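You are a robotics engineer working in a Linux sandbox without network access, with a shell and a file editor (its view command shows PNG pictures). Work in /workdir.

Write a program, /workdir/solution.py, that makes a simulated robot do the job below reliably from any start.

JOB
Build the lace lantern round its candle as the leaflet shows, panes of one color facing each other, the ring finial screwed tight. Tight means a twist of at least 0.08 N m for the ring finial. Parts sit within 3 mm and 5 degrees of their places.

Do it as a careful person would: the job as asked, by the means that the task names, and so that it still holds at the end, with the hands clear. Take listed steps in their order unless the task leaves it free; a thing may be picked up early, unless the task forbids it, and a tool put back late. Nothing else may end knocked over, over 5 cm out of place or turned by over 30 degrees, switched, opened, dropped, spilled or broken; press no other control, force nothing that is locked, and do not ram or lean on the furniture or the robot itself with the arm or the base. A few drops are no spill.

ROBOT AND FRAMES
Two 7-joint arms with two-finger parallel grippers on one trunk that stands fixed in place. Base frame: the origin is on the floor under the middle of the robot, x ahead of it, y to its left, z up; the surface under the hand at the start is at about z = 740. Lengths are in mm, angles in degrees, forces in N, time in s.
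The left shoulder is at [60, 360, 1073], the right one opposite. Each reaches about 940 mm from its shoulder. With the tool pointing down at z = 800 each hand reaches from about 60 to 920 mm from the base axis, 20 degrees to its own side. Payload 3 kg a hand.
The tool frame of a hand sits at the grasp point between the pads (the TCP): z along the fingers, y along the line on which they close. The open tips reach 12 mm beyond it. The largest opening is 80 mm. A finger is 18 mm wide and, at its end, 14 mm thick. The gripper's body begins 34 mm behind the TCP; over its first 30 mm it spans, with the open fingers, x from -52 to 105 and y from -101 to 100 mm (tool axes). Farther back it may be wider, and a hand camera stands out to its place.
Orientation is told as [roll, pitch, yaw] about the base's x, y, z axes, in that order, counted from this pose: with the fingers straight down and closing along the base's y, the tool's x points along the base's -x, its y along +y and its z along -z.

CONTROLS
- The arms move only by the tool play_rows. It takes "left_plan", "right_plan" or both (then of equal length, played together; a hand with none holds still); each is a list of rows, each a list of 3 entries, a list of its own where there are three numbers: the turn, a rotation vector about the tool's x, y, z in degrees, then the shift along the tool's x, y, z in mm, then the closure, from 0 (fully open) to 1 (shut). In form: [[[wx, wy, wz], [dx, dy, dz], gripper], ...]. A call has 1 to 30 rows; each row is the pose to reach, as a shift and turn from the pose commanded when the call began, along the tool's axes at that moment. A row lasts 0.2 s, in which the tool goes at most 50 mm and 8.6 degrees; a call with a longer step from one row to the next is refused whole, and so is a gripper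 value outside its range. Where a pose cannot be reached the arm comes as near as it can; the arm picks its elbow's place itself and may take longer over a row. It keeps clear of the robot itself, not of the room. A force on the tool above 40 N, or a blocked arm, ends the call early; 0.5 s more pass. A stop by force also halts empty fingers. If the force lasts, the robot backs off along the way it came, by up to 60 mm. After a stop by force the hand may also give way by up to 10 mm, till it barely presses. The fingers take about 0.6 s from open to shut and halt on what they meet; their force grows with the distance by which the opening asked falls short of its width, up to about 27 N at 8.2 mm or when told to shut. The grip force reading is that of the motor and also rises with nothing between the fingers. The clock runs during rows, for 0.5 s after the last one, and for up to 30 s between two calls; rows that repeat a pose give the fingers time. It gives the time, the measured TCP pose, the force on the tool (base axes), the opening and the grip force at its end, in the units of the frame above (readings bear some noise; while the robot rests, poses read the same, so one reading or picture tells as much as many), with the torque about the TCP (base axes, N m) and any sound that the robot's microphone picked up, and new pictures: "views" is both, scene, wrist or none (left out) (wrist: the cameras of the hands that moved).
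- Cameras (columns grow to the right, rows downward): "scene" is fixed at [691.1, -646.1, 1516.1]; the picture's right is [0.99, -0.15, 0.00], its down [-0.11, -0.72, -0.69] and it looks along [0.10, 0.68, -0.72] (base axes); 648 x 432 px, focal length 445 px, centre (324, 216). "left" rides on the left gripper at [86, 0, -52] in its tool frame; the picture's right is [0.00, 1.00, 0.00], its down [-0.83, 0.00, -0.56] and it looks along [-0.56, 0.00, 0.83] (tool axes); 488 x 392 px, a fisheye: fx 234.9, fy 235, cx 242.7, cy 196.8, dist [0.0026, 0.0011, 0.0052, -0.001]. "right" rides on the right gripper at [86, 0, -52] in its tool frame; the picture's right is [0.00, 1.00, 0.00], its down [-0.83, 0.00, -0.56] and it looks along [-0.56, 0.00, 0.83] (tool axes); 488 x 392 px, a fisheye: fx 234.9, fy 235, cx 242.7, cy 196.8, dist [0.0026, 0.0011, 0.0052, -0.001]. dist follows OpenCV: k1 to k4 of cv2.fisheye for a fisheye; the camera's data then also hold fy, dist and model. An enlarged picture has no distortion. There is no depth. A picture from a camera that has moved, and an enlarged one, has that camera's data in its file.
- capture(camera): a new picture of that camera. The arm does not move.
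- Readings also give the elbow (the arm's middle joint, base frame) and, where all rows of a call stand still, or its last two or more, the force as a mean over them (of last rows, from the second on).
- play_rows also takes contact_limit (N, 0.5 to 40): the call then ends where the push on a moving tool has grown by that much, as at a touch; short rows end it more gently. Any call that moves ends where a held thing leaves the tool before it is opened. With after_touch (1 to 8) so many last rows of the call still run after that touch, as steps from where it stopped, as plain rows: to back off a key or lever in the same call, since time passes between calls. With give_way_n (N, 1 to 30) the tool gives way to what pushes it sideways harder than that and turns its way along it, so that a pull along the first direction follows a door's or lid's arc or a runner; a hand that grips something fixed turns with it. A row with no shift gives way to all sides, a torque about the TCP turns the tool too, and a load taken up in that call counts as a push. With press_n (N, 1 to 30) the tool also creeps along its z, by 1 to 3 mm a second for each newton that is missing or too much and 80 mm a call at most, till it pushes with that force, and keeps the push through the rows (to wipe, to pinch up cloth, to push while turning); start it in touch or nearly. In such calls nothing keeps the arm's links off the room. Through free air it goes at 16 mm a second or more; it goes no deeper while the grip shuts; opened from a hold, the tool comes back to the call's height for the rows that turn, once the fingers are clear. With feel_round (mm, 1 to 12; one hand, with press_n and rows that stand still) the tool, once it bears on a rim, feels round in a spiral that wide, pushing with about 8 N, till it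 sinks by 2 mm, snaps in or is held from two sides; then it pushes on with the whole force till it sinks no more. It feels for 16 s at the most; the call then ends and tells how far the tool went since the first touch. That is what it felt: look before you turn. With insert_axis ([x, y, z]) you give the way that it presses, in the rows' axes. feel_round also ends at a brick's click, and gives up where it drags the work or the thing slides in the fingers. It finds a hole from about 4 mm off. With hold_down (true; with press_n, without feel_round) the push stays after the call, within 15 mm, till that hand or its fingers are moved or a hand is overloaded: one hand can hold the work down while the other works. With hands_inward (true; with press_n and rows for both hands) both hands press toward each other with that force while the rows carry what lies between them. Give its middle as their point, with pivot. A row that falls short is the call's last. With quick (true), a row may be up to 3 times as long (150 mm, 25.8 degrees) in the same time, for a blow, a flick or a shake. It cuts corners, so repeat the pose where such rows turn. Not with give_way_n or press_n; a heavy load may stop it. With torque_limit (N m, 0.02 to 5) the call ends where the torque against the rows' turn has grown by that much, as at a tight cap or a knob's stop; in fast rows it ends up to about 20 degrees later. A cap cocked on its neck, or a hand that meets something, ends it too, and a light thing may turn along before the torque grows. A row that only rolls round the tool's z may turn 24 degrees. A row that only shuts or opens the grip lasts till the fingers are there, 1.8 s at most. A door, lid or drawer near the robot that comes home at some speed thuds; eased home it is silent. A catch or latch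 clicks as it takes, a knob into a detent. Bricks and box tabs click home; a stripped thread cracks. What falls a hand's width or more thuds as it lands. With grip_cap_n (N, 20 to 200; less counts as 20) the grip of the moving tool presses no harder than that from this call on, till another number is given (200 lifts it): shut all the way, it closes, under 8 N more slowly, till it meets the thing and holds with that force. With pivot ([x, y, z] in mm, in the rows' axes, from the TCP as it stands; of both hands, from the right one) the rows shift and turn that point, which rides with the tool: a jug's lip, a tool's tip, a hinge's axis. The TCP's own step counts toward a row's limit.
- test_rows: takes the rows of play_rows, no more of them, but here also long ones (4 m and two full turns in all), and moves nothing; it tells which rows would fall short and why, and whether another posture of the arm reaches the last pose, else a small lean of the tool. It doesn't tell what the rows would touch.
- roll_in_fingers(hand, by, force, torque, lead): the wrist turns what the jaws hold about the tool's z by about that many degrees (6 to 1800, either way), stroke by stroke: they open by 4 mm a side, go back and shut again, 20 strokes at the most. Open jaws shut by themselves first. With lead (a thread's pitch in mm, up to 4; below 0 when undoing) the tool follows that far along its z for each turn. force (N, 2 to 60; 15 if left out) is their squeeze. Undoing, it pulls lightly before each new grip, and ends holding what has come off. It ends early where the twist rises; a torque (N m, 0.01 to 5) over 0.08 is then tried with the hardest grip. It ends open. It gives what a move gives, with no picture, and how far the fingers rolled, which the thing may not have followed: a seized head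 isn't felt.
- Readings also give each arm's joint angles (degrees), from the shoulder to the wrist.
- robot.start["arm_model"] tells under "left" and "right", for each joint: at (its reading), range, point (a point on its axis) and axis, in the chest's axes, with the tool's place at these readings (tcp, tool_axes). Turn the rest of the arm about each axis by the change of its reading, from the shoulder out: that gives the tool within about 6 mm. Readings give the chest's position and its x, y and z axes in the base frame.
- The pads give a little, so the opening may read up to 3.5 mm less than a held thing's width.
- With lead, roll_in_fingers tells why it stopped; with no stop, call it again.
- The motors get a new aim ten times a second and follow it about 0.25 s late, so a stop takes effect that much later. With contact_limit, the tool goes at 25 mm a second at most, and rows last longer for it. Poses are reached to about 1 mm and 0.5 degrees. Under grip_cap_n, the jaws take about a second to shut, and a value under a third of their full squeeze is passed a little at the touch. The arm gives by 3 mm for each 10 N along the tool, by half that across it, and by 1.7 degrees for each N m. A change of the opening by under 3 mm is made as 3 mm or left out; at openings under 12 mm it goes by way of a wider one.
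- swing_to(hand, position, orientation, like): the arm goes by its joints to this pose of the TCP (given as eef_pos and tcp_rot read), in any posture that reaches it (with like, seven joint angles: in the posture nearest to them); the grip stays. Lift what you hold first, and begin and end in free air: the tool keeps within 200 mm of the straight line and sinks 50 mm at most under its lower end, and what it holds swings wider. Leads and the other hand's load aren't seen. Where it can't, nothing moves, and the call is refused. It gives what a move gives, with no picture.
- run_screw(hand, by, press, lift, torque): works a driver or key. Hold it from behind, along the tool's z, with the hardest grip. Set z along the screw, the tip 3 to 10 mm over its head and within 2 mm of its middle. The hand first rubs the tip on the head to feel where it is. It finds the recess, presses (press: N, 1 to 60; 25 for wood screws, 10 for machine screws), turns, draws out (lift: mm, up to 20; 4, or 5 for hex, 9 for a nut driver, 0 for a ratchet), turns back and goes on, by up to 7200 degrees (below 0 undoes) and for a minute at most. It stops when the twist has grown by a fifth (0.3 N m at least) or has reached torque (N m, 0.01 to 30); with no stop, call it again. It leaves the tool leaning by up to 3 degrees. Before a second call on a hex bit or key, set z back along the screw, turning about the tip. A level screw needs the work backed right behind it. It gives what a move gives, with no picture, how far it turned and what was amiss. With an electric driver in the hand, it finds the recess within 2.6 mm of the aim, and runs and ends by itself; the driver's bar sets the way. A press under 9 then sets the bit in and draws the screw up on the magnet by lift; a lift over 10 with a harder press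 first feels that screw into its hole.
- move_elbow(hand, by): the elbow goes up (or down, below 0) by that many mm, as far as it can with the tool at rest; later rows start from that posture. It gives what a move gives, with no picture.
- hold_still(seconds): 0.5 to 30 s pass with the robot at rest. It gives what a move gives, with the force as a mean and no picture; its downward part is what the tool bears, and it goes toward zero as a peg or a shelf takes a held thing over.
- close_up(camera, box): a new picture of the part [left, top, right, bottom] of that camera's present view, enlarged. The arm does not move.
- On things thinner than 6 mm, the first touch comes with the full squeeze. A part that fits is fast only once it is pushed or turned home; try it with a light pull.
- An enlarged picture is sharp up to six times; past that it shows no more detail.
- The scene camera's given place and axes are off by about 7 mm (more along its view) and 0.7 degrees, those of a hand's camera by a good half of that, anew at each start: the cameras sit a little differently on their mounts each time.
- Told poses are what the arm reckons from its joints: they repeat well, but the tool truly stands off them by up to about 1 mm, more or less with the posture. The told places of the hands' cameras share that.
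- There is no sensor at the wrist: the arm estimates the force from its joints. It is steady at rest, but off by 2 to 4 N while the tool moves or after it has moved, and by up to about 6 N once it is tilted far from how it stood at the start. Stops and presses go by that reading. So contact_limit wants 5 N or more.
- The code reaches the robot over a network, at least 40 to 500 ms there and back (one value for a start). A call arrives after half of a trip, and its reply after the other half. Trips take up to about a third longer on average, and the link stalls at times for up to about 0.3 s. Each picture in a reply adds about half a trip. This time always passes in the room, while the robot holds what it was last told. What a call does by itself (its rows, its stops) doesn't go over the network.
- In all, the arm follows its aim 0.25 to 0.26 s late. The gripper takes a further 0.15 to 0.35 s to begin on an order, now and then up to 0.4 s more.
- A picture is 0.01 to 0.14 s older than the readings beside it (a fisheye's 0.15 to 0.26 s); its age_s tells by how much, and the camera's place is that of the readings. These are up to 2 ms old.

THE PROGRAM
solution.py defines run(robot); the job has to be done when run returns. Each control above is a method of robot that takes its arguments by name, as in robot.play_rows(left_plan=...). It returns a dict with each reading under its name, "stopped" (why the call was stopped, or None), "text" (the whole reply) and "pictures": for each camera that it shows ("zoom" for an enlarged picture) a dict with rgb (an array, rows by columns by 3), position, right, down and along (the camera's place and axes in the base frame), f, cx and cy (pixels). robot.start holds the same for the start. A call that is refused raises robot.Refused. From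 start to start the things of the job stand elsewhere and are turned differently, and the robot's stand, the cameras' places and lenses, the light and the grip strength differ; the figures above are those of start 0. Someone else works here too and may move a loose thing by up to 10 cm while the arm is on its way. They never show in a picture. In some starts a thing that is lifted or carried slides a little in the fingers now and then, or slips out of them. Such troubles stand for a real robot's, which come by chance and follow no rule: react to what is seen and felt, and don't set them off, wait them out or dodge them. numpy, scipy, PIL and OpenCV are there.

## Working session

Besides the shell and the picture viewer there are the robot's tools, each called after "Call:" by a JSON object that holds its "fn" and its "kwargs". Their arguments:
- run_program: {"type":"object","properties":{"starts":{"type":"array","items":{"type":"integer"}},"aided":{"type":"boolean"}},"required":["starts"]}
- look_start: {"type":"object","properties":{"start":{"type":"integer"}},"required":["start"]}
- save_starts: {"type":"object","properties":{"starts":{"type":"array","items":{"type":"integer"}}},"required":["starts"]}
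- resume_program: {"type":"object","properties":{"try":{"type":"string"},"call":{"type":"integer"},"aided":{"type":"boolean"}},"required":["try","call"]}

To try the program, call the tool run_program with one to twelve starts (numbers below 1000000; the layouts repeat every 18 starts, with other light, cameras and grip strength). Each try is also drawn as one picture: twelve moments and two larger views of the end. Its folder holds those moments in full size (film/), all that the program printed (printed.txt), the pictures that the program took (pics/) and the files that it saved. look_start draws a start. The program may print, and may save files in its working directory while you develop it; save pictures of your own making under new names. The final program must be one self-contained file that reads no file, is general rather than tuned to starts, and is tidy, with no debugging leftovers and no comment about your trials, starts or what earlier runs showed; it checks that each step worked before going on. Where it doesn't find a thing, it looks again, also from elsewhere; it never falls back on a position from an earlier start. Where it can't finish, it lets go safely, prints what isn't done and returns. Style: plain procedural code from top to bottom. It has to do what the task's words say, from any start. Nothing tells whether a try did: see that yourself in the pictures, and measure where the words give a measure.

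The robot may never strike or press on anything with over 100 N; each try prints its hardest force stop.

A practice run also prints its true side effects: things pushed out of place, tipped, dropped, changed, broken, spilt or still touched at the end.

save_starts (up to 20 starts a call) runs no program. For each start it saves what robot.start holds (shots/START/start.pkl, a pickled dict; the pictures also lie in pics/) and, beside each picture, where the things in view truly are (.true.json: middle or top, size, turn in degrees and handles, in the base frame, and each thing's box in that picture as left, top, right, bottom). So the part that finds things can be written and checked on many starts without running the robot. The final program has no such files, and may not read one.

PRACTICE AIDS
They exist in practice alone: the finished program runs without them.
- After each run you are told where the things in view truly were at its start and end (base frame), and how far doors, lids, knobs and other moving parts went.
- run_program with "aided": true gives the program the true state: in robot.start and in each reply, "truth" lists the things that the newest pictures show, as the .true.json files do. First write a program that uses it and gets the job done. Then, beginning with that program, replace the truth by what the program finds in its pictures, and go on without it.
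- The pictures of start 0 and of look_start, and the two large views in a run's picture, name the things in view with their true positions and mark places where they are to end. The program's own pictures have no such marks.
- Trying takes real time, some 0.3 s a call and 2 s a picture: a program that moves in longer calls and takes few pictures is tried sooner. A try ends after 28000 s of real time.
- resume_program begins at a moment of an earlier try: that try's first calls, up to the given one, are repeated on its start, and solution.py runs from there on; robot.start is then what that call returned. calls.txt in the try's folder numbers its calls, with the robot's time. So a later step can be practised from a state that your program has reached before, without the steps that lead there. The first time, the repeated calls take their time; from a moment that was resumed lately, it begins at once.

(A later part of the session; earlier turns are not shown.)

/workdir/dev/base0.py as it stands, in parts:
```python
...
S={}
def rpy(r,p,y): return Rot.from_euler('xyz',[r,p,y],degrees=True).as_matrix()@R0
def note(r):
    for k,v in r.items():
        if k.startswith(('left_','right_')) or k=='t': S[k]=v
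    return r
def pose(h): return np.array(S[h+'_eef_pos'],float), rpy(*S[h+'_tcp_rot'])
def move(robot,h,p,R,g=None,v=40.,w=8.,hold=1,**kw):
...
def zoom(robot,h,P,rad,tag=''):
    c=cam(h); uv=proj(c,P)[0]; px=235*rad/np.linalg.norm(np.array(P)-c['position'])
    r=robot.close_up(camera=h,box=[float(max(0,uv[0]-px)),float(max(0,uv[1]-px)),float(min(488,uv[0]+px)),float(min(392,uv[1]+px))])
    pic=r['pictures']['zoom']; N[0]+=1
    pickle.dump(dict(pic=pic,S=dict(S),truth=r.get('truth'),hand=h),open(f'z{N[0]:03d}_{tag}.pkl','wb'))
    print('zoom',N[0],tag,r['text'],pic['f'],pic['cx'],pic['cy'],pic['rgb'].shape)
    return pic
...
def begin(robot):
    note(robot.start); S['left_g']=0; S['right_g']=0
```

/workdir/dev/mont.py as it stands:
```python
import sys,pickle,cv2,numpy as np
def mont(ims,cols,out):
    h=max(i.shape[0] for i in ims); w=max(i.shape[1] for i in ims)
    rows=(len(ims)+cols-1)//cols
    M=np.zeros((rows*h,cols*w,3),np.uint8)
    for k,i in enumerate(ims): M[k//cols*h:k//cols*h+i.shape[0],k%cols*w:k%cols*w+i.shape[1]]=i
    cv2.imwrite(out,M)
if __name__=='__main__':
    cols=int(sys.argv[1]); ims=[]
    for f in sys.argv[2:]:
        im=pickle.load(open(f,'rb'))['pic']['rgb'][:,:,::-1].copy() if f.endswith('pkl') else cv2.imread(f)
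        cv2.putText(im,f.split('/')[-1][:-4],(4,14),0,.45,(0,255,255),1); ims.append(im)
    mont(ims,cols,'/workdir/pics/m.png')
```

View /workdir/pics/m.png

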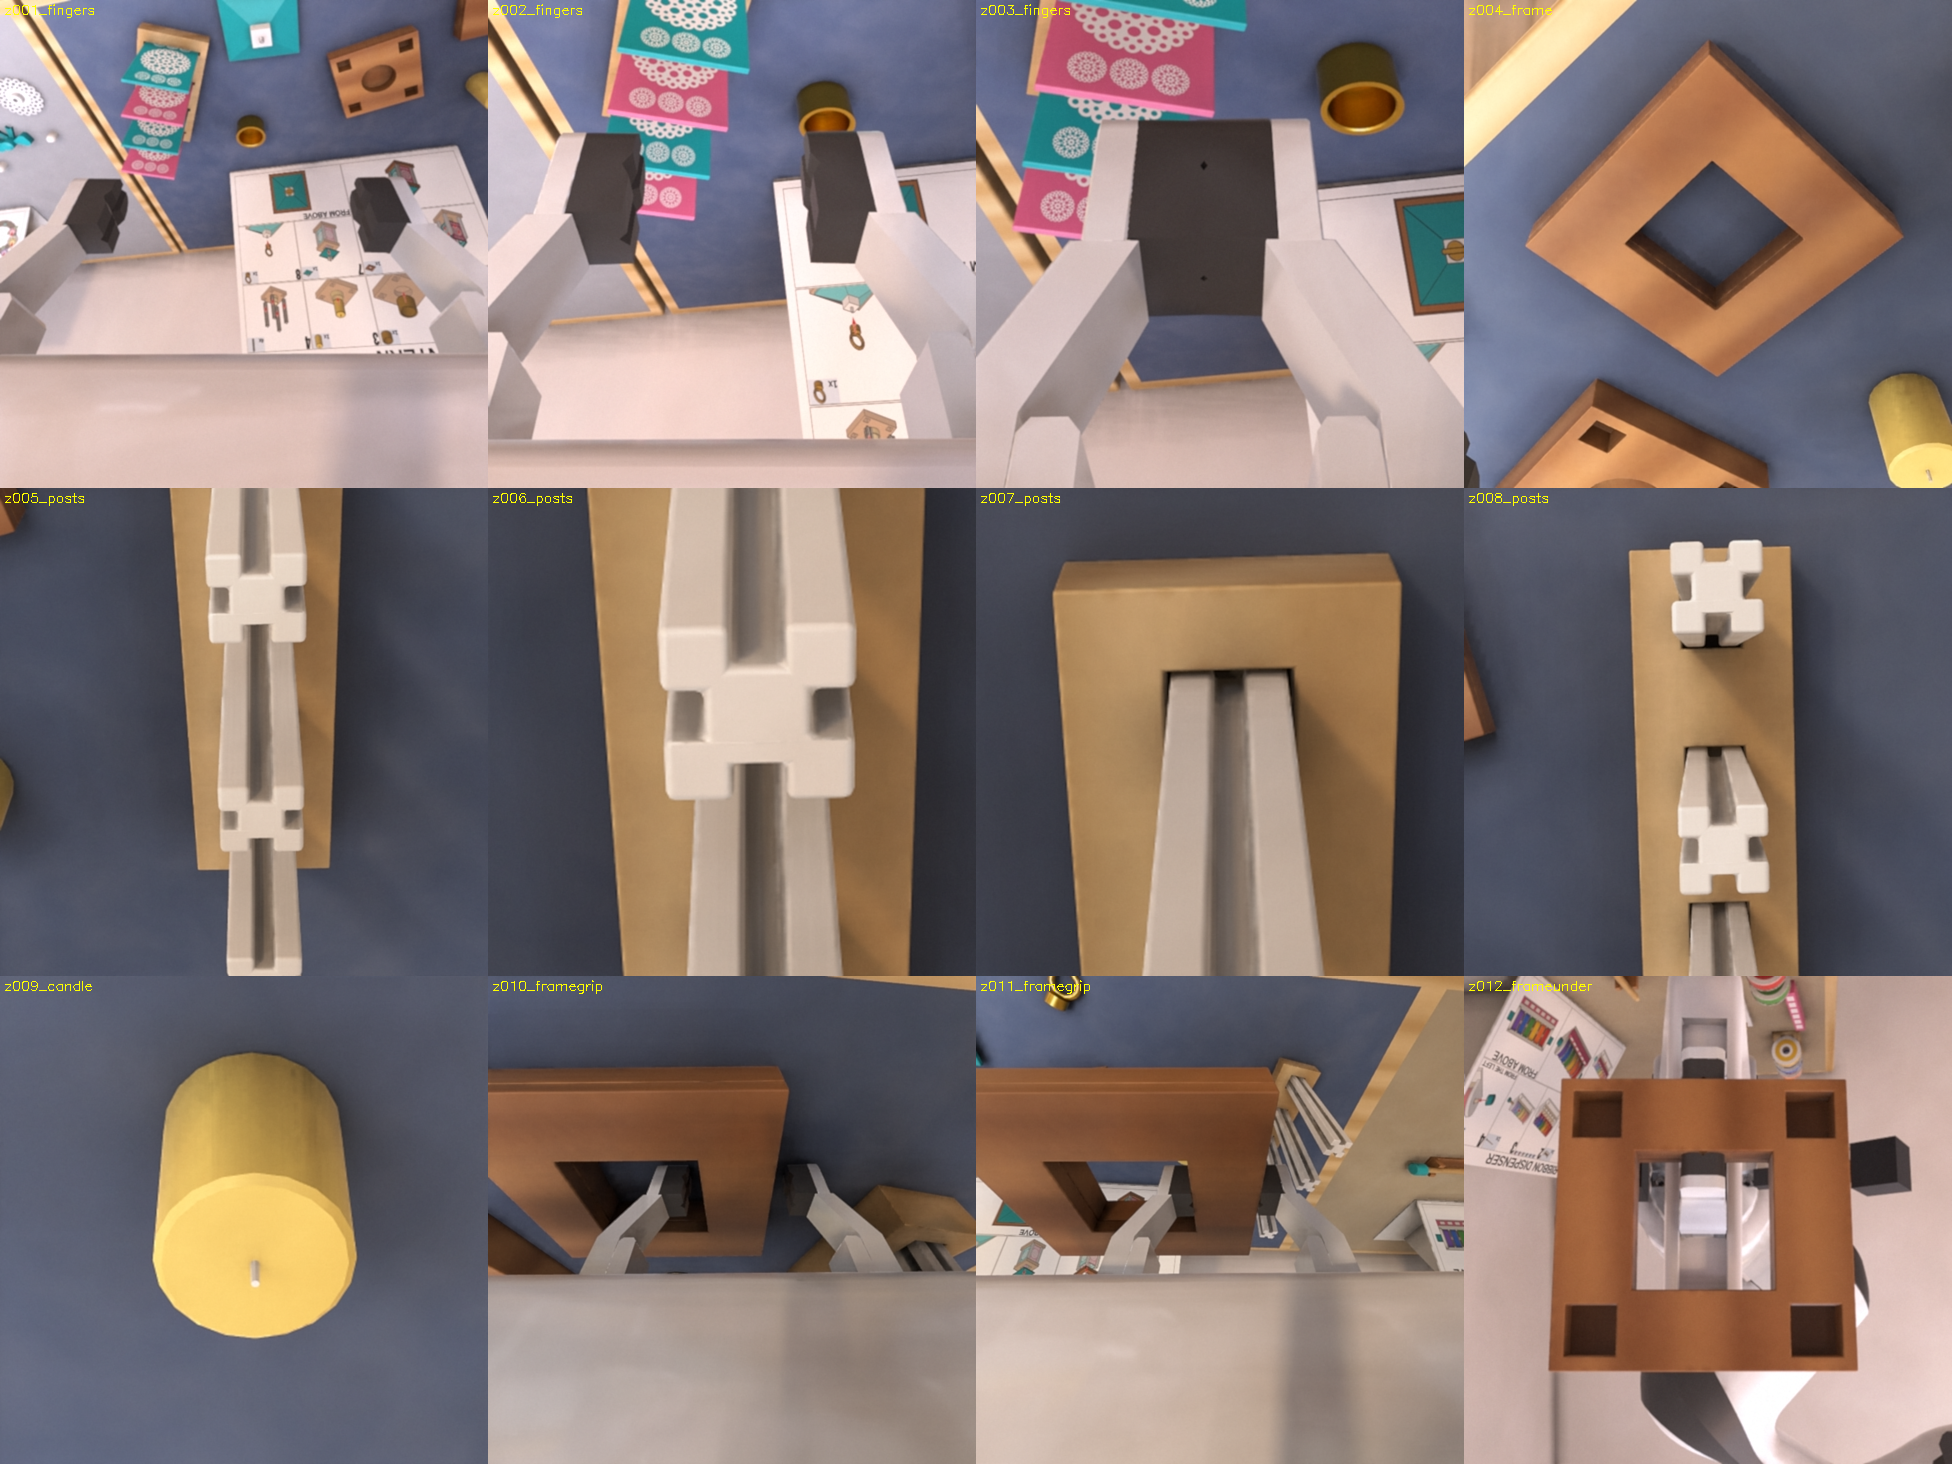

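```bash
cd /workdir; cat dev/base0.py > solution.py; cat >> solution.py <<'E'
def run(robot):
    begin(robot); t0=time.time()
    for h,p,yaw in (('left',[740,20,900],-30),('right',[760,-30,900],100)):
        R=rpy(0,0,yaw); p=np.array(p,float)
        def show(tag):
            q,Q=pose(h); print(tag,q-p,Rot.from_matrix(Q@R.T).as_rotvec(degrees=True),'tip',q+Q[:,2]*120-p-R[:,2]*120,S[h+'_contact_force'],S['t'],round(time.time()-t0,1))
        move(robot,h,p+[0,0,100],R,hold=0); move(robot,h,p,R,hold=0); show('arrive'); print(S[h+'_joint angles'])
        for i in range(3):
            note(robot.hold_still(seconds=0.5)); show('hold')
        for i in range(4):
            move(robot,h,p,R,hold=0); show('corr')
        for d in ([.3,0,0],[.3,0,0],[-.3,0,0],[0,.3,0],[0,.3,0],[0,-.3,0],[0,0,-2],[0,0,-2],[0,0,-2],[0,0,-6],[0,0,12],[1,0,0],[-1,0,0],[0,1,0],[0,-1,0]):
            note(robot.play_rows(**{h+'_plan':[[[0,0,0],list(R.T@d),0]]})); show(str(d))
        for i in range(2):
            r=note(robot.play_rows(**{h+'_plan':[[[0,0,0],list(R.T@[0,0,-k-1]),0] for k in range(10)]},contact_limit=8)); show('slow down')
        r=robot.test_rows(**{h+'_plan':[[[0,0,0],list(R.T@[k*10,0,0]),0] for k in range(10)]}); print(r)
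        move(robot,h,[600,250 if h=='left' else -250,1050],rpy(0,0,0))
E
```

```text
(no output)
```

Call:
{"fn": "run_program", "kwargs": {"starts": [0], "aided": true}}

```text
start 0: the program ran to its end; ended at 62 s after 56 calls; force stops 0; side effects: none; picture: runs/005_start0/film.png
truly, at the start (base frame, mm): lantern plinth middle [769.0, -31.0, 750.0], turned -68.0 degrees; candle socket middle [878.0, -217.0, 755.0], turned -27.0 degrees; votive candle middle [789.0, 136.0, 764.0], turned 160.0 degrees; grooved post middle [796.0, 253.0, 814.0], turned -89.0 degrees; grooved post middle [744.0, 252.0, 814.0], turned -89.0 degrees; grooved post middle [692.0, 251.0, 814.0], turned -89.0 degrees; grooved post middle [640.0, 250.0, 814.0], turned -89.0 degrees; pink lace pane middle [765.0, -337.0, 799.0], turned -104.0 degrees; teal lace pane middle [715.0, -325.0, 799.0], turned -104.0 degrees; teal lace pane middle [816.0, -349.0, 799.0], turned -104.0 degrees; pink lace pane middle [866.0, -362.0, 799.0], turned -104.0 degrees; crown frame middle [639.0, 104.0, 749.0], turned -74.0 degrees; lantern roof middle [686.0, -206.0, 770.0], turned -82.0 degrees; ring finial middle [607.0, -38.0, 747.0], turned -113.0 degrees; post stand middle [718.0, 252.0, 751.0], turned 1.0 degrees; pane stand middle [793.0, -344.0, 750.0], turned -14.0 degrees
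truly, at the end (base frame, mm): lantern plinth middle [769.0, -31.0, 750.0], turned -68.0 degrees; candle socket middle [878.0, -217.0, 755.0], turned -27.0 degrees; votive candle middle [789.0, 136.0, 764.0], turned 160.0 degrees; grooved post middle [796.0, 253.0, 814.0], turned -89.0 degrees; grooved post middle [744.0, 252.0, 814.0], turned -89.0 degrees; grooved post middle [692.0, 251.0, 814.0], turned -89.0 degrees; grooved post middle [640.0, 250.0, 814.0], turned -89.0 degrees; pink lace pane middle [765.0, -337.0, 799.0], turned -104.0 degrees; teal lace pane middle [715.0, -325.0, 799.0], turned -104.0 degrees; teal lace pane middle [816.0, -349.0, 799.0], turned -104.0 degrees; pink lace pane middle [866.0, -362.0, 799.0], turned -104.0 degrees; crown frame middle [639.0, 104.0, 749.0], turned -74.0 degrees; lantern roof middle [686.0, -206.0, 770.0], turned -82.0 degrees; ring finial middle [607.0, -38.0, 747.0], turned -113.0 degrees; post stand middle [718.0, 252.0, 751.0], turned 1.0 degrees; pane stand middle [793.0, -344.0, 750.0], turned -14.0 degrees
 would fall short': 'row 5, 6, 7, 8, 9, 10 (row 5: the arm is stretched; short by 4.0 mm and 0.0 degrees; no clear posture reaches the last pose from here)', 'truth': [{'name': 'lantern plinth', 'centre': [769.0, -31.0, 750.0], 'size': [118.0, 118.0, 20.0], 'yaw': -68.0, 'tilt': 0, 'foot_top_z': [740.0, 760.0]}, {'name': 'candle socket', 'centre': [878.0, -217.0, 755.0], 'size': [48.0, 48.0, 30.0], 'yaw': -27.0, 'tilt': 0, 'foot_top_z': [740.0, 770.0]}, {'name': 'votive candle', 'centre': [789.0, 136.0, 764.0], 'size': [37.0, 37.0, 48.0], 'yaw': 160.0, 'tilt': 0, 'foot_top_z': [740.0, 788.0]}, {'name': 'grooved post', 'centre': [796.0, 253.0, 814.0], 'size': [18.0, 18.0, 136.0], 'yaw': -89.0, 'tilt':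 0, 'foot_top_z': [746.0, 882.0]}, {'name': 'grooved post', 'centre': [744.0, 252.0, 814.0], 'size': [18.0, 18.0, 136.0], 'yaw': -89.0, 'tilt': 0, 'foot_top_z': [746.0, 882.0]}, {'name': 'grooved post', 'centre': [692.0, 251.0, 814.0], 'size': [18.0, 18.0, 136.0], 'yaw': -89.0, 'tilt': 0, 'foot_top_z': [746.0, 882.0]}, {'name': 'grooved post', 'centre': [640.0, 250.0, 814.0], 'size': [18.0, 18.0, 136.0], 'yaw': -89.0, 'tilt': 0, 'foot_top_z': [746.0, 882.0]}, {'name': 'pink lace pane', 'centre': [765.0, -337.0, 799.0], 'size': [73.0, 4.0, 109.0], 'yaw': -104.0, 'tilt': 3, 'foot_top_z': [745.0, 854.0]}, {'name': 'teal lace pane', 'centre': [715.0, -325.0, 799.0], 'size': [73.0, 4.0, 109.0], 'yaw': -104.0, 'tilt': 3, 'foot_top_z': [745.0, 854.0]}, {'name': 'teal lace pane', 'centre': [816.0, -349.0, 799.0], 'size': [73.0, 4.0, 109.0], 'yaw': -104.0, 'tilt': 3, 'foot_top_z': [745.0, 854.0]}, {'name': 'pink lace pane', 'centre': [866.0, -362.0, 799.0], 'size': [73.0, 4.0, 109.0], 'yaw': -104.0, 'tilt': 3, 'foot_top_z': [745.0, 854.0]}, {'name': 'crown frame', 'centre': [639.0, 104.0, 749.0], 'size': [114.0, 114.0, 18.0], 'yaw': -74.0, 'tilt': 0, 'foot_top_z': [740.0, 758.0]}, {'name': 'lantern roof', 'centre': [686.0, -206.0, 770.0], 'size': [100.0, 100.0, 61.0], 'yaw': -82.0, 'tilt': 0, 'foot_top_z': [740.0, 801.0]}, {'name': 'ring finial', 'centre': [607.0, -38.0, 747.0], 'size': [34.0, 20.0, 43.0], 'yaw': -113.0, 'tilt': 104, 'foot_top_z': [732.0, 762.0]}, {'name': 'lace lantern leaflet', 'centre': [1060.0, -33.0, 873.0], 'size': [420.0, 193.0, 265.0], 'yaw': -80.0, 'tilt': 0, 'foot_top_z': [740.0, 1005.0]}, {'name': 'post stand', 'centre': [718.0, 252.0, 751.0], 'size': [200.0, 52.0, 22.0], 'yaw': 1.0, 'tilt': 0, 'foot_top_z': [740.0, 762.0]}], 'pictures': {}}
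```

```bash
cd /workdir; d=$(ls -d runs/* | tail -1); cat $d/printed.txt | cut -c1-500 | head -30
```

```text
arrive [ 0.5 -0.2  0.7] [-0.01 -0.22  0.  ] tip [ 0.97 -0.23  0.7 ] [0.5, 0.8, -0.4] 3.2 2.5
[19.7, 50.2, 10.4, 68.1, -9.2, 62.2, 0.7]
hold [ 0.4  0.1 -0.4] [-0.01 -0.22  0.  ] tip [ 0.87  0.07 -0.4 ] [0.7, 1.4, -0.1] 4.3 3.3
hold [ 0.4  0.1 -0.4] [-0.01 -0.22  0.  ] tip [ 0.87  0.07 -0.4 ] [0.8, 1.4, -0.1] 5.4 3.9
hold [ 0.4  0.1 -0.4] [-0.01 -0.22  0.  ] tip [ 0.87  0.07 -0.4 ] [0.8, 1.2, -0.1] 6.5 5.2
corr [ 0.5  0.1 -0.4] [-0.01 -0.22  0.  ] tip [ 0.97  0.07 -0.4 ] [0.8, 1.3, -0.1] 7.3 5.7
corr [-0.5 -0.6  0.4] [ 0.06  0.31 -0.1 ] tip [-1.15 -0.47  0.4 ] [0.4, 1.1, -0.6] 8.1 6.3
corr [-0.3 -0.1  0.3] [-0.01 -0.22  0.  ] tip [ 0.17 -0.13  0.3 ] [0.2, 1.1, -0.2] 8.9 7.0
corr [-0.3 -0.1  0. ] [-0.01 -0.22  0.  ] tip [ 0.17 -0.13  0.  ] [0.3, 1.1, -0.1] 9.7 7.5
[0.3, 0, 0] [1.1 1.  0. ] [-0.01 -0.22  0.  ] tip [1.57 0.97 0.  ] [0.2, 0.9, -0.3] 10.5 8.1
[0.3, 0, 0] [1.1 1.  0.2] [-0.01 -0.22  0.  ] tip [1.57 0.97 0.2 ] [0.0, 0.8, -0.4] 11.3 9.2
[-0.3, 0, 0] [1.1 1.  0.1] [-0.01 -0.22  0.  ] tip [1.57 0.97 0.1 ] [0.1, 1.0, -0.2] 12.2 10.0
[0, 0.3, 0] [1.1 1.  0.1] [-0.01 -0.22  0.  ] tip [1.57 0.97 0.1 ] [0.1, 0.9, -0.3] 13.0 10.5
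[0, 0.3, 0] [1.1 1.  0.1] [-0.01 -0.22  0.  ] tip [1.57 0.97 0.1 ] [0.1, 0.8, -0.2] 13.8 11.2
[0, -0.3, 0] [1.1 1.  0.1] [-0.01 -0.22  0.  ] tip [1.57 0.97 0.1 ] [0.1, 0.8, -0.4] 14.6 11.9
[0, 0, -2] [ 1.2  0.9 -2.5] [-0.01 -0.22  0.  ] tip [ 1.67  0.87 -2.5 ] [0.2, 0.7, -0.8] 15.4 12.5
[0, 0, -2] [ 1.1  1.  -4. ] [-0.01 -0.22  0.  ] tip [ 1.57  0.97 -4.  ] [0.0, 0.7, -0.5] 16.2 13.1
[0, 0, -2] [ 1.1  0.9 -5.9] [-0.01 -0.22  0.  ] tip [ 1.57  0.87 -5.9 ] [0.3, 0.8, -0.5] 17.0 14.4
[0, 0, -6] [  1.2   0.5 -11.9] [-0.01 -0.22  0.  ] tip [  1.67   0.47 -11.9 ] [0.7, 1.0, 0.5] 17.8 15.0
[0, 0, 12] [ 1.   0.8 -0.3] [-0.01 -0.22  0.  ] tip [ 1.47  0.77 -0.3 ] [0.7, 1.2, -0.3] 18.7 15.7
[1, 0, 0] [ 2.2  0.6 -0.2] [-0.01 -0.22  0.  ] tip [ 2.67  0.57 -0.2 ] [0.5, 1.4, 0.6] 19.5 16.4
[-1, 0, 0] [ 1.2  1.  -0.1] [-0.01 -0.22  0.  ] tip [ 1.67  0.97 -0.1 ] [0.6, 1.4, 0.8] 20.3 17.3
[0, 1, 0] [ 1.2  1.9 -0.3] [-0.01 -0.22  0.  ] tip [ 1.67  1.87 -0.3 ] [-0.1, 1.0, 0.5] 21.1 18.0
[0, -1, 0] [ 0.9  0.7 -0.2] [-0.01 -0.22  0.  ] tip [ 1.37  0.67 -0.2 ] [-0.5, 1.2, 0.2] 21.9 18.7
slow down [  1.3   0.7 -10.3] [-0.01 -0.22  0.  ] tip [  1.77   0.67 -10.3 ] [-0.7, 2.2, 0.9] 24.5 21.0
slow down [  1.2   0.7 -19.9] [-0.01 -0.22  0.  ] tip [  1.67   0.67 -19.9 ] [-0.1, 1.5, 0.0] 27.1 22.8
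{'stopped': None, 'text': 'left hand would fall short: row 7, 8, 9, 10 (row 7: the arm is stretched; short by 9.0 mm and 0.0 degrees; no clear posture reaches the last pose from here; it does with the tool turned by [-15.0, -26.0, 0.0] degrees about the base axes)', 'left hand would fall short': 'row 7, 8, 9, 10 (row 7: the arm is stretched; short by 9.0 mm and 0.0 degrees; no clear posture reaches the last pose from here; it does with the tool turned by [-15.0, -26.0, 0.0] degrees about the bas
arrive [0.3 0.1 0.1] [ 0.15 -0.28 -0.2 ] tip [0.88 0.41 0.1 ] [0.4, -1.0, 1.5] 34.3 28.7
[15.0, 54.5, 17.0, 61.8, -15.2, 65.4, -68.3]
hold [0.3 0.1 0.4] [ 0.15 -0.28 -0.2 ] tip [0.88 0.41 0.4 ] [0.3, -1.0, 1.8] 35.4 29.3
```

```bash
cd /workdir; cat > dev/meas.py <<'E'
import numpy as np, cv2, pickle, glob, json
from scipy.spatial.transform import Rotation as Rot
from scipy.optimize import least_squares
from scipy.ndimage import gaussian_filter1d
np.set_printoptions(precision=2,suppress=True,linewidth=200)
def T(p=(0,0,0),rv=(0,0,0)):
    M=np.eye(4); M[:3,:3]=Rot.from_rotvec(rv,degrees=True).as_matrix(); M[:3,3]=p; return M
def ap(M,P): return np.asarray(P,float)@M[:3,:3].T+M[:3,3]
inv=np.linalg.inv
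def load(f):
    if f.endswith('pkl'): p=pickle.load(open(f,'rb'))['pic']
    else:
        p=json.load(open(f[:-4]+'.json')); p['rgb']=cv2.imread(f)[:,:,::-1]
    M=np.eye(4); u,_,vt=np.linalg.svd(np.c_[p['right'],p['down'],p['along']]); M[:3,:3]=u@vt; M[:3,3]=p['position']
    return dict(img=p['rgb'].astype(np.float32),M=M,f=p['f'],c=np.array([p['cx'],p['cy']]))
OFF=[0.5]
def pj(v,P): return v['f']*P[:,:2]/P[:,2:]+v['c']-OFF[0]
def search(v,uv,n,reach):
    s=np.arange(-reach-3,reach+3.01,0.5); t=np.c_[-n[:,1],n[:,0]]
    prof=0
    for k in (-2,-1,0,1,2):
        q=(uv[:,None]+s[None,:,None]*n[:,None]+k*t[:,None]).astype(np.float32)
        prof=prof+cv2.remap(v['img'],q[...,0],q[...,1],cv2.INTER_CUBIC,borderMode=cv2.BORDER_REPLICATE)/5
    g=np.linalg.norm(gaussian_filter1d(prof,1.4,axis=1,order=1),axis=2)*2
    pk=np.zeros_like(g); pk[:,1:-1]=np.where((g[:,1:-1]>=g[:,:-2])&(g[:,1:-1]>g[:,2:]),g[:,1:-1],0)
    sc=pk*np.exp(-.5*(s/(reach*.6))**2)*(abs(s)<=reach)
    i=np.clip(sc.argmax(1),1,len(s)-2); r=np.arange(len(i))
    a,b,c=g[r,i-1],g[r,i],g[r,i+1]
    d=s[i]+.5*np.clip(.5*(a-c)/np.minimum(a-2*b+c,-1e-6),-1,1)
    return uv+d[:,None]*n, np.where(sc[r,i]>0,b,0)
def seg(a,b,n=12,m=.12):
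    a,b=np.array(a,float),np.array(b,float); s=np.linspace(m,1-m,n)[:,None]
    return np.c_[a+(b-a)*s,np.tile((b-a)/np.linalg.norm(b-a),(n,1))]
def rect(c,w,h,z,n=12,sides=(0,1,2,3)):
    k=[(c[0]+sx*w/2,c[1]+sy*h/2,z) for sx,sy in ((1,-1),(1,1),(-1,1),(-1,-1))]
    return np.vstack([seg(k[i],k[(i+1)%4],n) for i in sides])
def circ(r,z,n=48,a0=0,a1=360):
    a=np.radians(np.linspace(a0,a1,n,endpoint=False)); return np.c_[r*np.cos(a),r*np.sin(a),z+0*a,-np.sin(a),np.cos(a),0*a]
def fit(views,pts,x0,sig,reaches=(12,8,5,3,2,2),out=None,ming=2.5):
    """pts(x,i) -> (n,6) points+tangents in camera i's frame"""
    x=np.array(x0,float); sig=np.array(sig,float)
    for reach in reaches:
        C=[]
        for i,v in enumerate(views):
            P=pts(x,i); uv=pj(v,P[:,:3]); t=pj(v,P[:,:3]+.1*P[:,3:])-uv; t/=np.linalg.norm(t,axis=1)[:,None]
            n=np.c_[t[:,1],-t[:,0]]; q,g=search(v,uv,n,reach)
            H,W=v['img'].shape[:2]
            ok=(g>ming)&(uv>4).all(1)&(uv<[W-5,H-5]).all(1); C.append((q,n,ok))
        def res(x):
            return np.concatenate([((pj(v,pts(x,i)[:,:3])-C[i][0])*C[i][1]).sum(1)[C[i][2]] for i,v in enumerate(views)]+[(x-x0)/sig*.2])
        r=least_squares(res,x,loss='cauchy',f_scale=max(.3,reach/6),x_scale='jac'); x=r.x
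    e=res(x)[:-len(x)]; print('n',len(e),'mad px',np.median(abs(e)).round(3))
    if out:
        ims=[]
        for i,v in enumerate(views):
            im=cv2.resize(v['img'][:,:,::-1].astype(np.uint8),None,fx=1.5,fy=1.5,interpolation=cv2.INTER_CUBIC)
            for u,ok in zip(pj(v,pts(x,i)[:,:3]),C[i][2]):
                cv2.circle(im,tuple((((u+.5)*1.5-.5)*16).astype(int)),16,(0,255,0) if ok else (0,0,255),-1,cv2.LINE_AA,4)
            ims.append(im)
        from mont import mont; mont(ims,min(len(ims),2),out)
    return x
def tr(M,P): return np.c_[ap(M,P[:,:3]),P[:,3:]@M[:3,:3].T]
E
cat > dev/m1.py <<'E'
from meas import *
V=[load(f) for f in sorted(glob.glob('../runs/003_start0/z00[1-4]*.pkl'))]
def model(s,pitch,hole,D):
    return np.vstack([rect((0,0),s,s,0,30),circ(D/2,0)]+[rect((a*pitch/2,b*pitch/2),hole,hole,0,8) for a in(1,-1) for b in (1,-1)])
for off in (0.5,0):
  OFF[0]=off
  for i,v in enumerate(V):
    f=lambda x,k: tr(inv(v['M'])@T([769,-31,760],[0,0,-68])@T(x[:3],x[3:6]),model(118,*x[6:]))
    x=fit([v],f,[0,0,0,0,0,0,84,19,49],[9,9,9,1,1,1,2,2,2],reaches=(20,14,9,5,3,2,2)); print(x)
  f=lambda x,k: tr(inv(V[k]['M']@T(x[7:10],x[10:13]))@T([769,-31,760],[0,0,-68])@T(x[:3],[0,0,x[3]]),model(118,*x[4:7]))
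  x=fit(V,f,[0,0,0,0,84,19,49,0,0,0,0,0,0],[9,9,9,1,2,2,2,5,5,5,1,1,1],reaches=(20,14,9,5,3,2,2),out='../pics/m.png'); print(x)
E
cd dev; python3 m1.py
```

```text
n 296 mad px 0.074
[ 2.51  3.55  2.   -0.05 -0.14  0.65 84.1  18.61 49.03]
n 296 mad px 0.085
[ 4.67  1.3   1.73 -0.01 -0.02  0.76 84.07 18.57 49.07]
n 296 mad px 0.093
[ 0.14  3.53  1.37 -0.08 -0.29  0.57 84.02 18.6  49.09]
n 296 mad px 0.092
[ 1.48  2.89  0.25 -0.31 -0.18  0.8  84.06 18.63 49.09]
n 1184 mad px 0.254
[ 1.63  0.35  7.27  0.25 84.01 18.64 49.07  1.01 -0.01 -7.05 -0.12  0.02  0.45]
n 296 mad px 0.074
[ 2.71  3.37  1.87 -0.09 -0.17  0.63 84.1  18.6  49.03]
n 296 mad px 0.093
[ 4.7   1.04  1.6  -0.06 -0.01  0.74 84.07 18.57 49.07]
n 296 mad px 0.092
[ 0.41  3.55  1.25 -0.08 -0.35  0.54 84.02 18.6  49.1 ]
n 296 mad px 0.094
[ 1.74  2.8   0.14 -0.33 -0.22  0.79 84.06 18.63 49.09]
n 1184 mad px 0.253
[ 1.64  0.35  7.3   0.2  84.01 18.64 49.07  1.14  0.02 -7.08 -0.17  0.03  0.49]
```

```bash
cd /workdir/dev; cat > m2.py <<'E'
from meas import *
from mont import mont
def one(f,M0,model,s0,ss,sig=[9,9,9,1,1,1],reaches=(24,14,9,5,3,2,2),name='a'):
    v=load(glob.glob(f)[0])
    g=lambda x,k: tr(inv(v['M'])@M0@T(x[:3],x[3:6]),model(*x[6:]))
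    x=fit([v],g,[0]*6+s0,sig+ss,reaches=reaches,out=f'../pics/t_{name}.png'); print(name,x); return x
# frame top
one('../runs/004*/z004*',T([639,104,758],[0,0,-74]),lambda h:np.vstack([rect((0,0),114,114,0,30),rect((0,0),h,h,0,20)]),[52],[3],name='frame')
# frame underside: pose from corners
v=load(glob.glob('../runs/004*/z012*')[0])
def pnp(v,P,uv):
    K=np.array([[v['f'],0,v['c'][0]-.5],[0,v['f'],v['c'][1]-.5],[0,0,1]])
    ok,r,t=cv2.solvePnP(np.array(P,float),np.array(uv,float),K,None,flags=cv2.SOLVEPNP_SQPNP)
    return v['M']@T(t.ravel(),np.degrees(r.ravel()))
M=pnp(v,[[-57,-57,0],[57,-57,0],[57,57,0],[-57,57,0]],[[97,103],[381,103],[394,394],[85,394]])
one('../runs/004*/z012*',M,lambda h,p,k:np.vstack([rect((0,0),114,114,0,30),rect((0,0),h,h,0,20)]+[rect((a*p/2,b*p/2),k,k,0,8) for a in(1,-1) for b in (1,-1)]),[52,84,19.5],[3,2,2],reaches=(5,3,2,2),name='under')
# post top
v=load(glob.glob('../runs/004*/z006*')[0])
M=pnp(v,[[-9,-9,0],[9,-9,0],[9,9,0],[-9,9,0]],[[170,139],[368,136],[367,309],[178,312]])
def post(w,d):
    L=[]
    for s in (1,-1):
        L+=[seg([s*9,-8.5,0],[s*9,-3.5,0],6),seg([s*9,8.5,0],[s*9,3.5,0],6),seg([s*3.5,9,0],[s*8.5,9,0],6),seg([s*w/2,9-d+.6,0],[s*w/2,8.5,0],6),seg([s*(9-d),-2,0],[s*(9-d),2,0],6),seg([s*3.5,-9,0],[s*8.5,-9,0],6)]
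    L+=[seg([-2,9-d,0],[2,9-d,0],6)]
    return np.vstack(L)
one('../runs/004*/z006*',M,post,[5.4,4],[1,1],sig=[9,9,9,5,5,5],reaches=(6,4,3,2,2),name='post')
# socket
one('../runs/003*/z009*',T([878,-217,770]),lambda a,b:np.vstack([circ(24,0),circ(a/2,0),circ(b/2,-(a-b)/2,24,-60,60)]),[41,38.6],[2,2],sig=[9,9,9,.3,.3,.01],reaches=(40,30,20,10,5,3,2),name='socket')
one('../runs/004*/z009*',T([789,136,788]),lambda a,b:np.vstack([circ(18.5,-b,24,-80,40),circ(a/2,0,24,100,220),circ(18.5,-48,24,120,200)]),[35,1],[2,1],sig=[9,9,9,.3,.3,.01],reaches=(40,30,20,10,5,3,2),name='candle')
v=load(glob.glob('../runs/003*/z010*')[0])
M=pnp(v,[[-36.5,2,0],[36.5,2,0],[36.5,-2,0],[-36.5,-2,0],[-36.5,-2,-90],[36.5,-2,-90]],[[134,231],[342,229],[341,221],[134,222],[163,125],[313,124]])
mont([cv2.imread(f'../pics/t_{n}.png') for n in ('under','post','socket','candle')],2,'../pics/m.png')
E
python3 m2.py
```

```text
n 200 mad px 0.08
frame [-0.8   2.08 -5.65 -0.09 -0.33  0.53 54.14]
n 305 mad px 0.194
under [-0.    0.24 -0.7   0.23 -0.29  0.14 50.53 84.26 19.22]
n 77 mad px 0.221
post [-0.06 -0.14 -0.06 -0.55 -0.54  0.07  5.44  3.88]
n 77 mad px 0.359
socket [ 12.01   0.7  -12.56   5.61   2.02   0.    48.    47.98]
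n 72 mad px 0.25
candle [-0.95  1.97 -1.98 -1.17 -2.27 -0.   36.69  2.63]
```

View /workdir/pics/m.png

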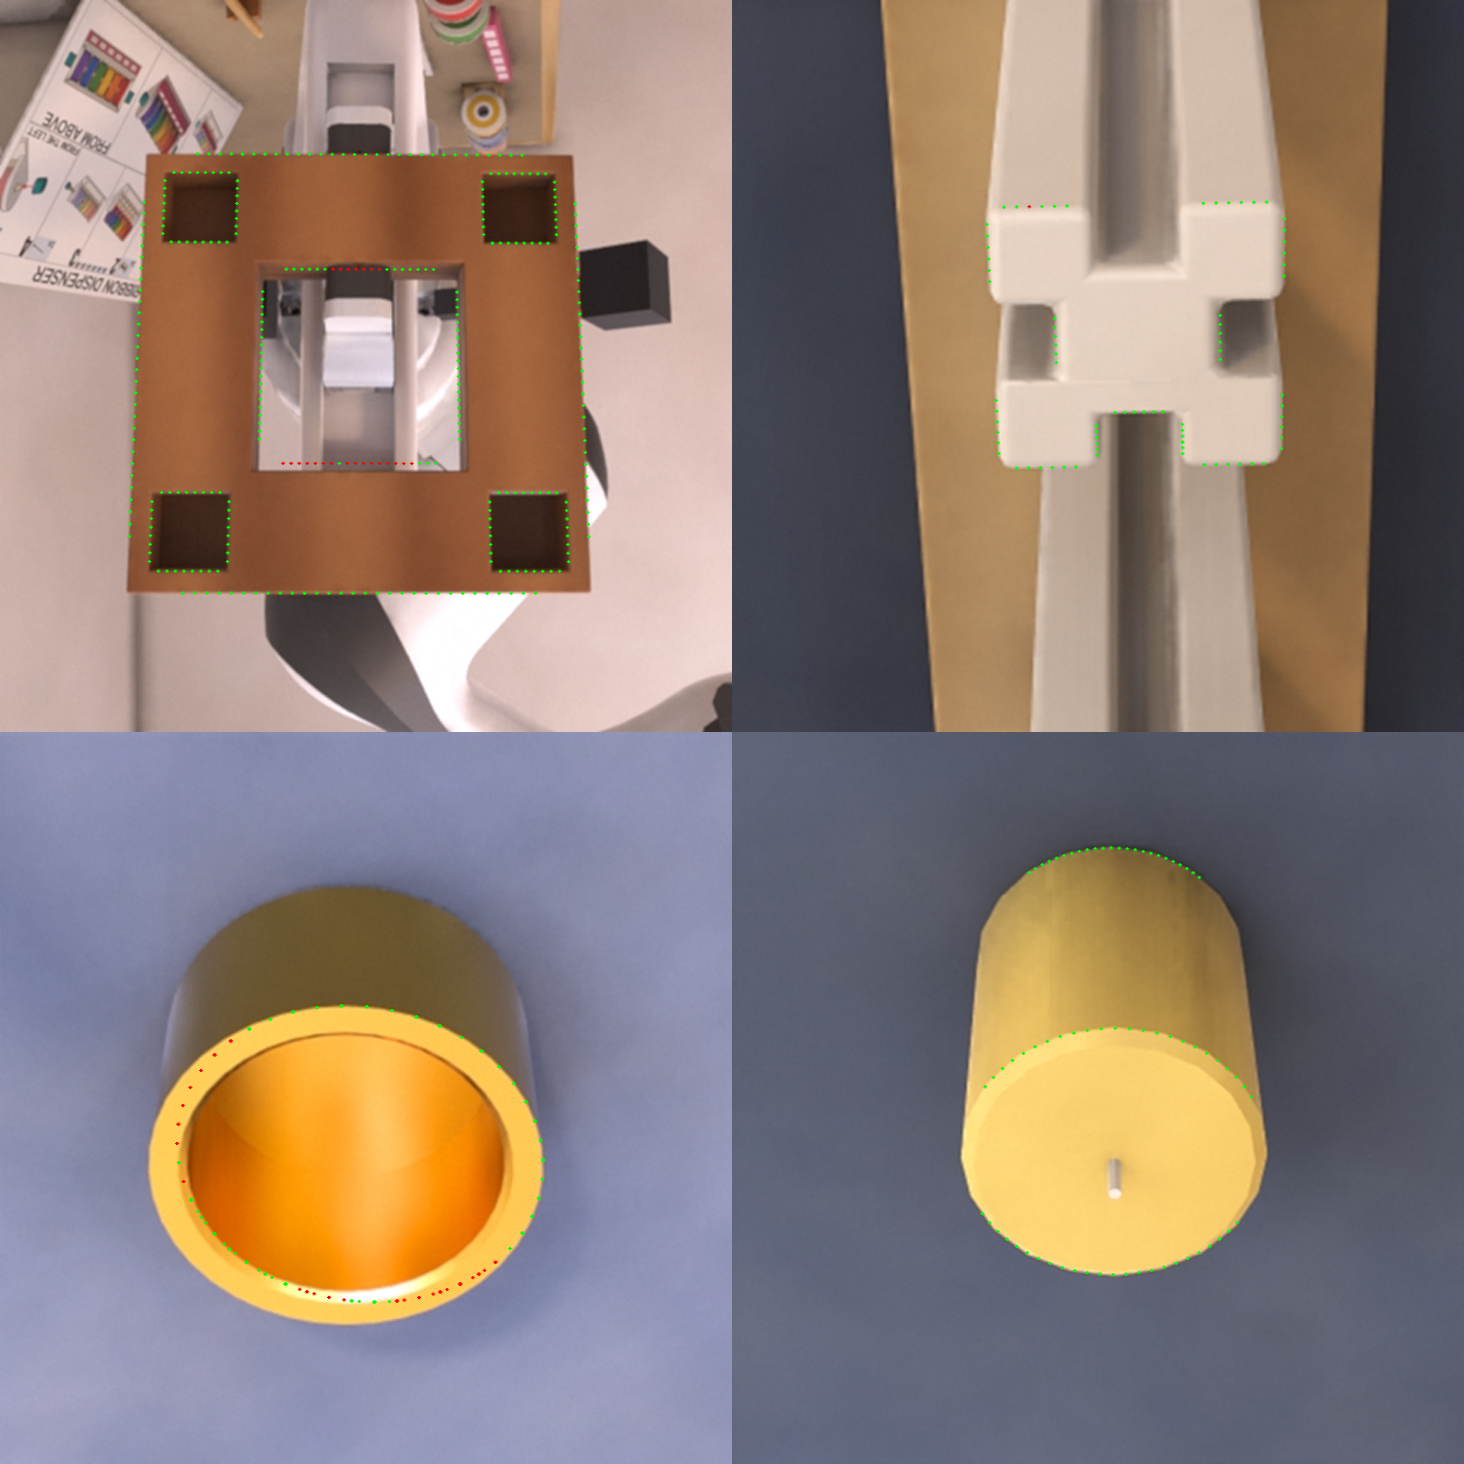

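```bash
cd /workdir; cat dev/base0.py > solution.py; cat >> solution.py <<'E'
def run(robot):
    begin(robot); t0=time.time()
    for h,y in (('left',200),('right',-200)):
        move(robot,h,[640,y*.7,1000],rpy(0,0,0),g=0,hold=3)
        for g in (0,.5,1):
            move(robot,h,[640,y*.7,1000],rpy(0,0,0),g=g,hold=6)
            w=40*(1-g); p,R=pose(h); print(S[h+'_gripper_width'])
            if g==1: zoom(robot,h,p,17,'closed'); zoom(robot,h,p,40,'closedw')
            else:
                for s in (-1,1): zoom(robot,h,p+R[:,1]*s*(w+6),17,f'f{g}_{s}')
        move(robot,h,[600,y*1.5,1050],rpy(0,0,0),g=0)
E
```

```text
(no output)
```

Call:
{"fn": "run_program", "kwargs": {"starts": [0,13], "aided": true}}

```text
start 0: the program ran to its end; ended at 22 s after 22 calls; force stops 0; side effects: none; picture: runs/006_start0/film.png
truly, at the start (base frame, mm): lantern plinth middle [769.0, -31.0, 750.0], turned -68.0 degrees; candle socket middle [878.0, -217.0, 755.0], turned -27.0 degrees; votive candle middle [789.0, 136.0, 764.0], turned 160.0 degrees; grooved post middle [796.0, 253.0, 814.0], turned -89.0 degrees; grooved post middle [744.0, 252.0, 814.0], turned -89.0 degrees; grooved post middle [692.0, 251.0, 814.0], turned -89.0 degrees; grooved post middle [640.0, 250.0, 814.0], turned -89.0 degrees; pink lace pane middle [765.0, -337.0, 799.0], turned -104.0 degrees; teal lace pane middle [715.0, -325.0, 799.0], turned -104.0 degrees; teal lace pane middle [816.0, -349.0, 799.0], turned -104.0 degrees; pink lace pane middle [866.0, -362.0, 799.0], turned -104.0 degrees; crown frame middle [639.0, 104.0, 749.0], turned -74.0 degrees; lantern roof middle [686.0, -206.0, 770.0], turned -82.0 degrees; ring finial middle [607.0,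 -38.0, 747.0], turned -113.0 degrees; post stand middle [718.0, 252.0, 751.0], turned 1.0 degrees; pane stand middle [793.0, -344.0, 750.0], turned -14.0 degrees
truly, at the end (base frame, mm): lantern plinth middle [769.0, -31.0, 750.0], turned -68.0 degrees; candle socket middle [878.0, -217.0, 755.0], turned -27.0 degrees; votive candle middle [789.0, 136.0, 764.0], turned 160.0 degrees; grooved post middle [796.0, 253.0, 814.0], turned -89.0 degrees; grooved post middle [744.0, 252.0, 814.0], turned -89.0 degrees; grooved post middle [692.0, 251.0, 814.0], turned -89.0 degrees; grooved post middle [640.0, 250.0, 814.0], turned -89.0 degrees; pink lace pane middle [765.0, -337.0, 799.0], turned -104.0 degrees; teal lace pane middle [715.0, -325.0, 799.0], turned -104.0 degrees; teal lace pane middle [816.0, -349.0, 799.0], turned -104.0 degrees; pink lace pane middle [866.0, -362.0, 799.0], turned -104.0 degrees; crown frame middle [639.0, 104.0, 749.0], turned -74.0 degrees; lantern roof middle [686.0, -206.0, 770.0], turned -82.0 degrees; ring finial middle [607.0, -38.0, 747.0], turned -113.0 degrees; post stand middle [718.0, 252.0, 751.0], turned 1.0 degrees; pane stand middle [793.0, -344.0, 750.0], turned -14.0 degrees
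80.0
zoom 1 f0_-1 4.44 times; it has an f, cx and cy of its own 1043.3 804.0 -270.7 (488, 488, 3)
zoom 2 f0_1 4.44 times; it has an f, cx and cy of its own 1043.3 -316.4 -270.7 (488, 488, 3)
40.0
zoom 3 f0.5_-1 4.65 times; it has an f, cx and cy of its own 1091.8 579.8 -289.9 (488, 488, 3)
zoom 4 f0.5_1 4.65 times; it has an f, cx and cy of its own 1091.8 -92.2 -289.9 (488, 488, 3)
0.0
zoom 5 closed 4.92 times; it has an f, cx and cy of its own 1155.5 243.8 -310.5 (488, 488, 3)
zoom 6 closedw 1.83 times; it has an f, cx and cy of its own 430.1 243.8 -15.0 (488, 488, 3)
80.0
zoom 7 f0_-1 4.44 times; it has an f, cx and cy of its own 1043.3 804.0 -270.7 (488, 488, 3)
zoom 8 f0_1 4.44 times; it has an f, cx and cy of its own 1043.3 -316.4 -270.7 (488, 488, 3)
40.0
zoom 9 f0.5_-1 4.65 times; it has an f, cx and cy of its own 1091.8 579.8 -289.9 (488, 488, 3)
zoom 10 f0.5_1 4.65 times; it has an f, cx and cy of its own 1091.8 -92.2 -289.9 (488, 488, 3)
0.0
zoom 11 closed 4.92 times; it has an f, cx and cy of its own 1155.5 243.8 -310.5 (488, 488, 3)
zoom 12 closedw 1.83 times; it has an f, cx and cy of its own 430.1 243.8 -15.0 (488, 488, 3)

start 13: the program ran to its end; ended at 21 s after 22 calls; force stops 0; side effects: none; picture: runs/006_start13/film.png
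truly, at the start (base frame, mm): lantern plinth middle [742.0, 91.0, 750.0], turned -103.0 degrees; candle socket middle [886.0, -106.0, 755.0], turned 14.0 degrees; votive candle middle [568.0, 38.0, 764.0], turned -126.0 degrees; grooved post middle [722.0, 376.0, 814.0], turned -77.0 degrees; grooved post middle [672.0, 364.0, 814.0], turned -77.0 degrees; grooved post middle [621.0, 352.0, 814.0], turned -77.0 degrees; grooved post middle [571.0, 339.0, 814.0], turned -77.0 degrees; pink lace pane middle [751.0, -220.0, 799.0], turned -92.0 degrees; teal lace pane middle [699.0, -219.0, 799.0], turned -92.0 degrees; teal lace pane middle [803.0, -222.0, 799.0], turned -92.0 degrees; pink lace pane middle [855.0, -223.0, 799.0], turned -92.0 degrees; crown frame middle [603.0, 210.0, 749.0], turned -74.0 degrees; lantern roof middle [654.0, -88.0, 770.0], turned -88.0 degrees; ring finial middle [831.0, -34.0, 747.0], turned 100.0 degrees; post stand middle [647.0, 358.0, 751.0], turned 13.0 degrees; purple satin spool middle [499.0, 650.0, 774.0], turned 11.0 degrees
truly, at the end (base frame, mm): lantern plinth middle [742.0, 91.0, 750.0], turned -103.0 degrees; candle socket middle [886.0, -106.0, 755.0], turned 14.0 degrees; votive candle middle [568.0, 38.0, 764.0], turned -126.0 degrees; grooved post middle [722.0, 376.0, 814.0], turned -77.0 degrees; grooved post middle [672.0, 364.0, 814.0], turned -77.0 degrees; grooved post middle [621.0, 352.0, 814.0], turned -77.0 degrees; grooved post middle [571.0, 339.0, 814.0], turned -77.0 degrees; pink lace pane middle [751.0, -220.0, 799.0], turned -92.0 degrees; teal lace pane middle [699.0, -219.0, 799.0], turned -92.0 degrees; teal lace pane middle [803.0, -222.0, 799.0], turned -92.0 degrees; pink lace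 pane middle [855.0, -223.0, 799.0], turned -92.0 degrees; crown frame middle [603.0, 210.0, 749.0], turned -74.0 degrees; lantern roof middle [654.0, -88.0, 770.0], turned -88.0 degrees; ring finial middle [831.0, -34.0, 747.0], turned 100.0 degrees; post stand middle [647.0, 358.0, 751.0], turned 13.0 degrees; pane stand middle [779.0, -221.0, 750.0], turned -2.0 degrees
79.9
zoom 1 f0_-1 4.44 times; it has an f, cx and cy of its own 1043.3 804.0 -270.7 (488, 488, 3)
zoom 2 f0_1 4.44 times; it has an f, cx and cy of its own 1043.3 -316.4 -270.7 (488, 488, 3)
40.0
zoom 3 f0.5_-1 4.65 times; it has an f, cx and cy of its own 1091.8 579.8 -289.9 (488, 488, 3)
zoom 4 f0.5_1 4.65 times; it has an f, cx and cy of its own 1091.8 -92.2 -289.9 (488, 488, 3)
0.0
zoom 5 closed 4.92 times; it has an f, cx and cy of its own 1155.5 243.8 -310.5 (488, 488, 3)
zoom 6 closedw 1.83 times; it has an f, cx and cy of its own 430.1 243.8 -15.0 (488, 488, 3)
79.9
zoom 7 f0_-1 4.44 times; it has an f, cx and cy of its own 1043.3 804.0 -270.7 (488, 488, 3)
zoom 8 f0_1 4.44 times; it has an f, cx and cy of its own 1043.3 -316.4 -270.7 (488, 488, 3)
40.0
zoom 9 f0.5_-1 4.65 times; it has an f, cx and cy of its own 1091.8 579.8 -289.9 (488, 488, 3)
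zoom 10 f0.5_1 4.65 times; it has an f, cx and cy of its own 1091.8 -92.2 -289.9 (488, 488, 3)
0.0
zoom 11 closed 4.92 times; it has an f, cx and cy of its own 1155.5 243.8 -310.5 (488, 488, 3)
zoom 12 closedw 1.83 times; it has an f, cx and cy of its own 430.1 243.8 -15.0 (488, 488, 3)
```

```bash
cd /workdir; python3 dev/mont.py 3 runs/006_start0/z00[1-6]*.pkl; python3 - <<'E'
import cv2
im=cv2.imread('/workdir/pics/m.png'); im=((im/255.)**.6*255).astype('uint8'); cv2.imwrite('/workdir/pics/m.png',im)
E
```

```text
(no output)
```

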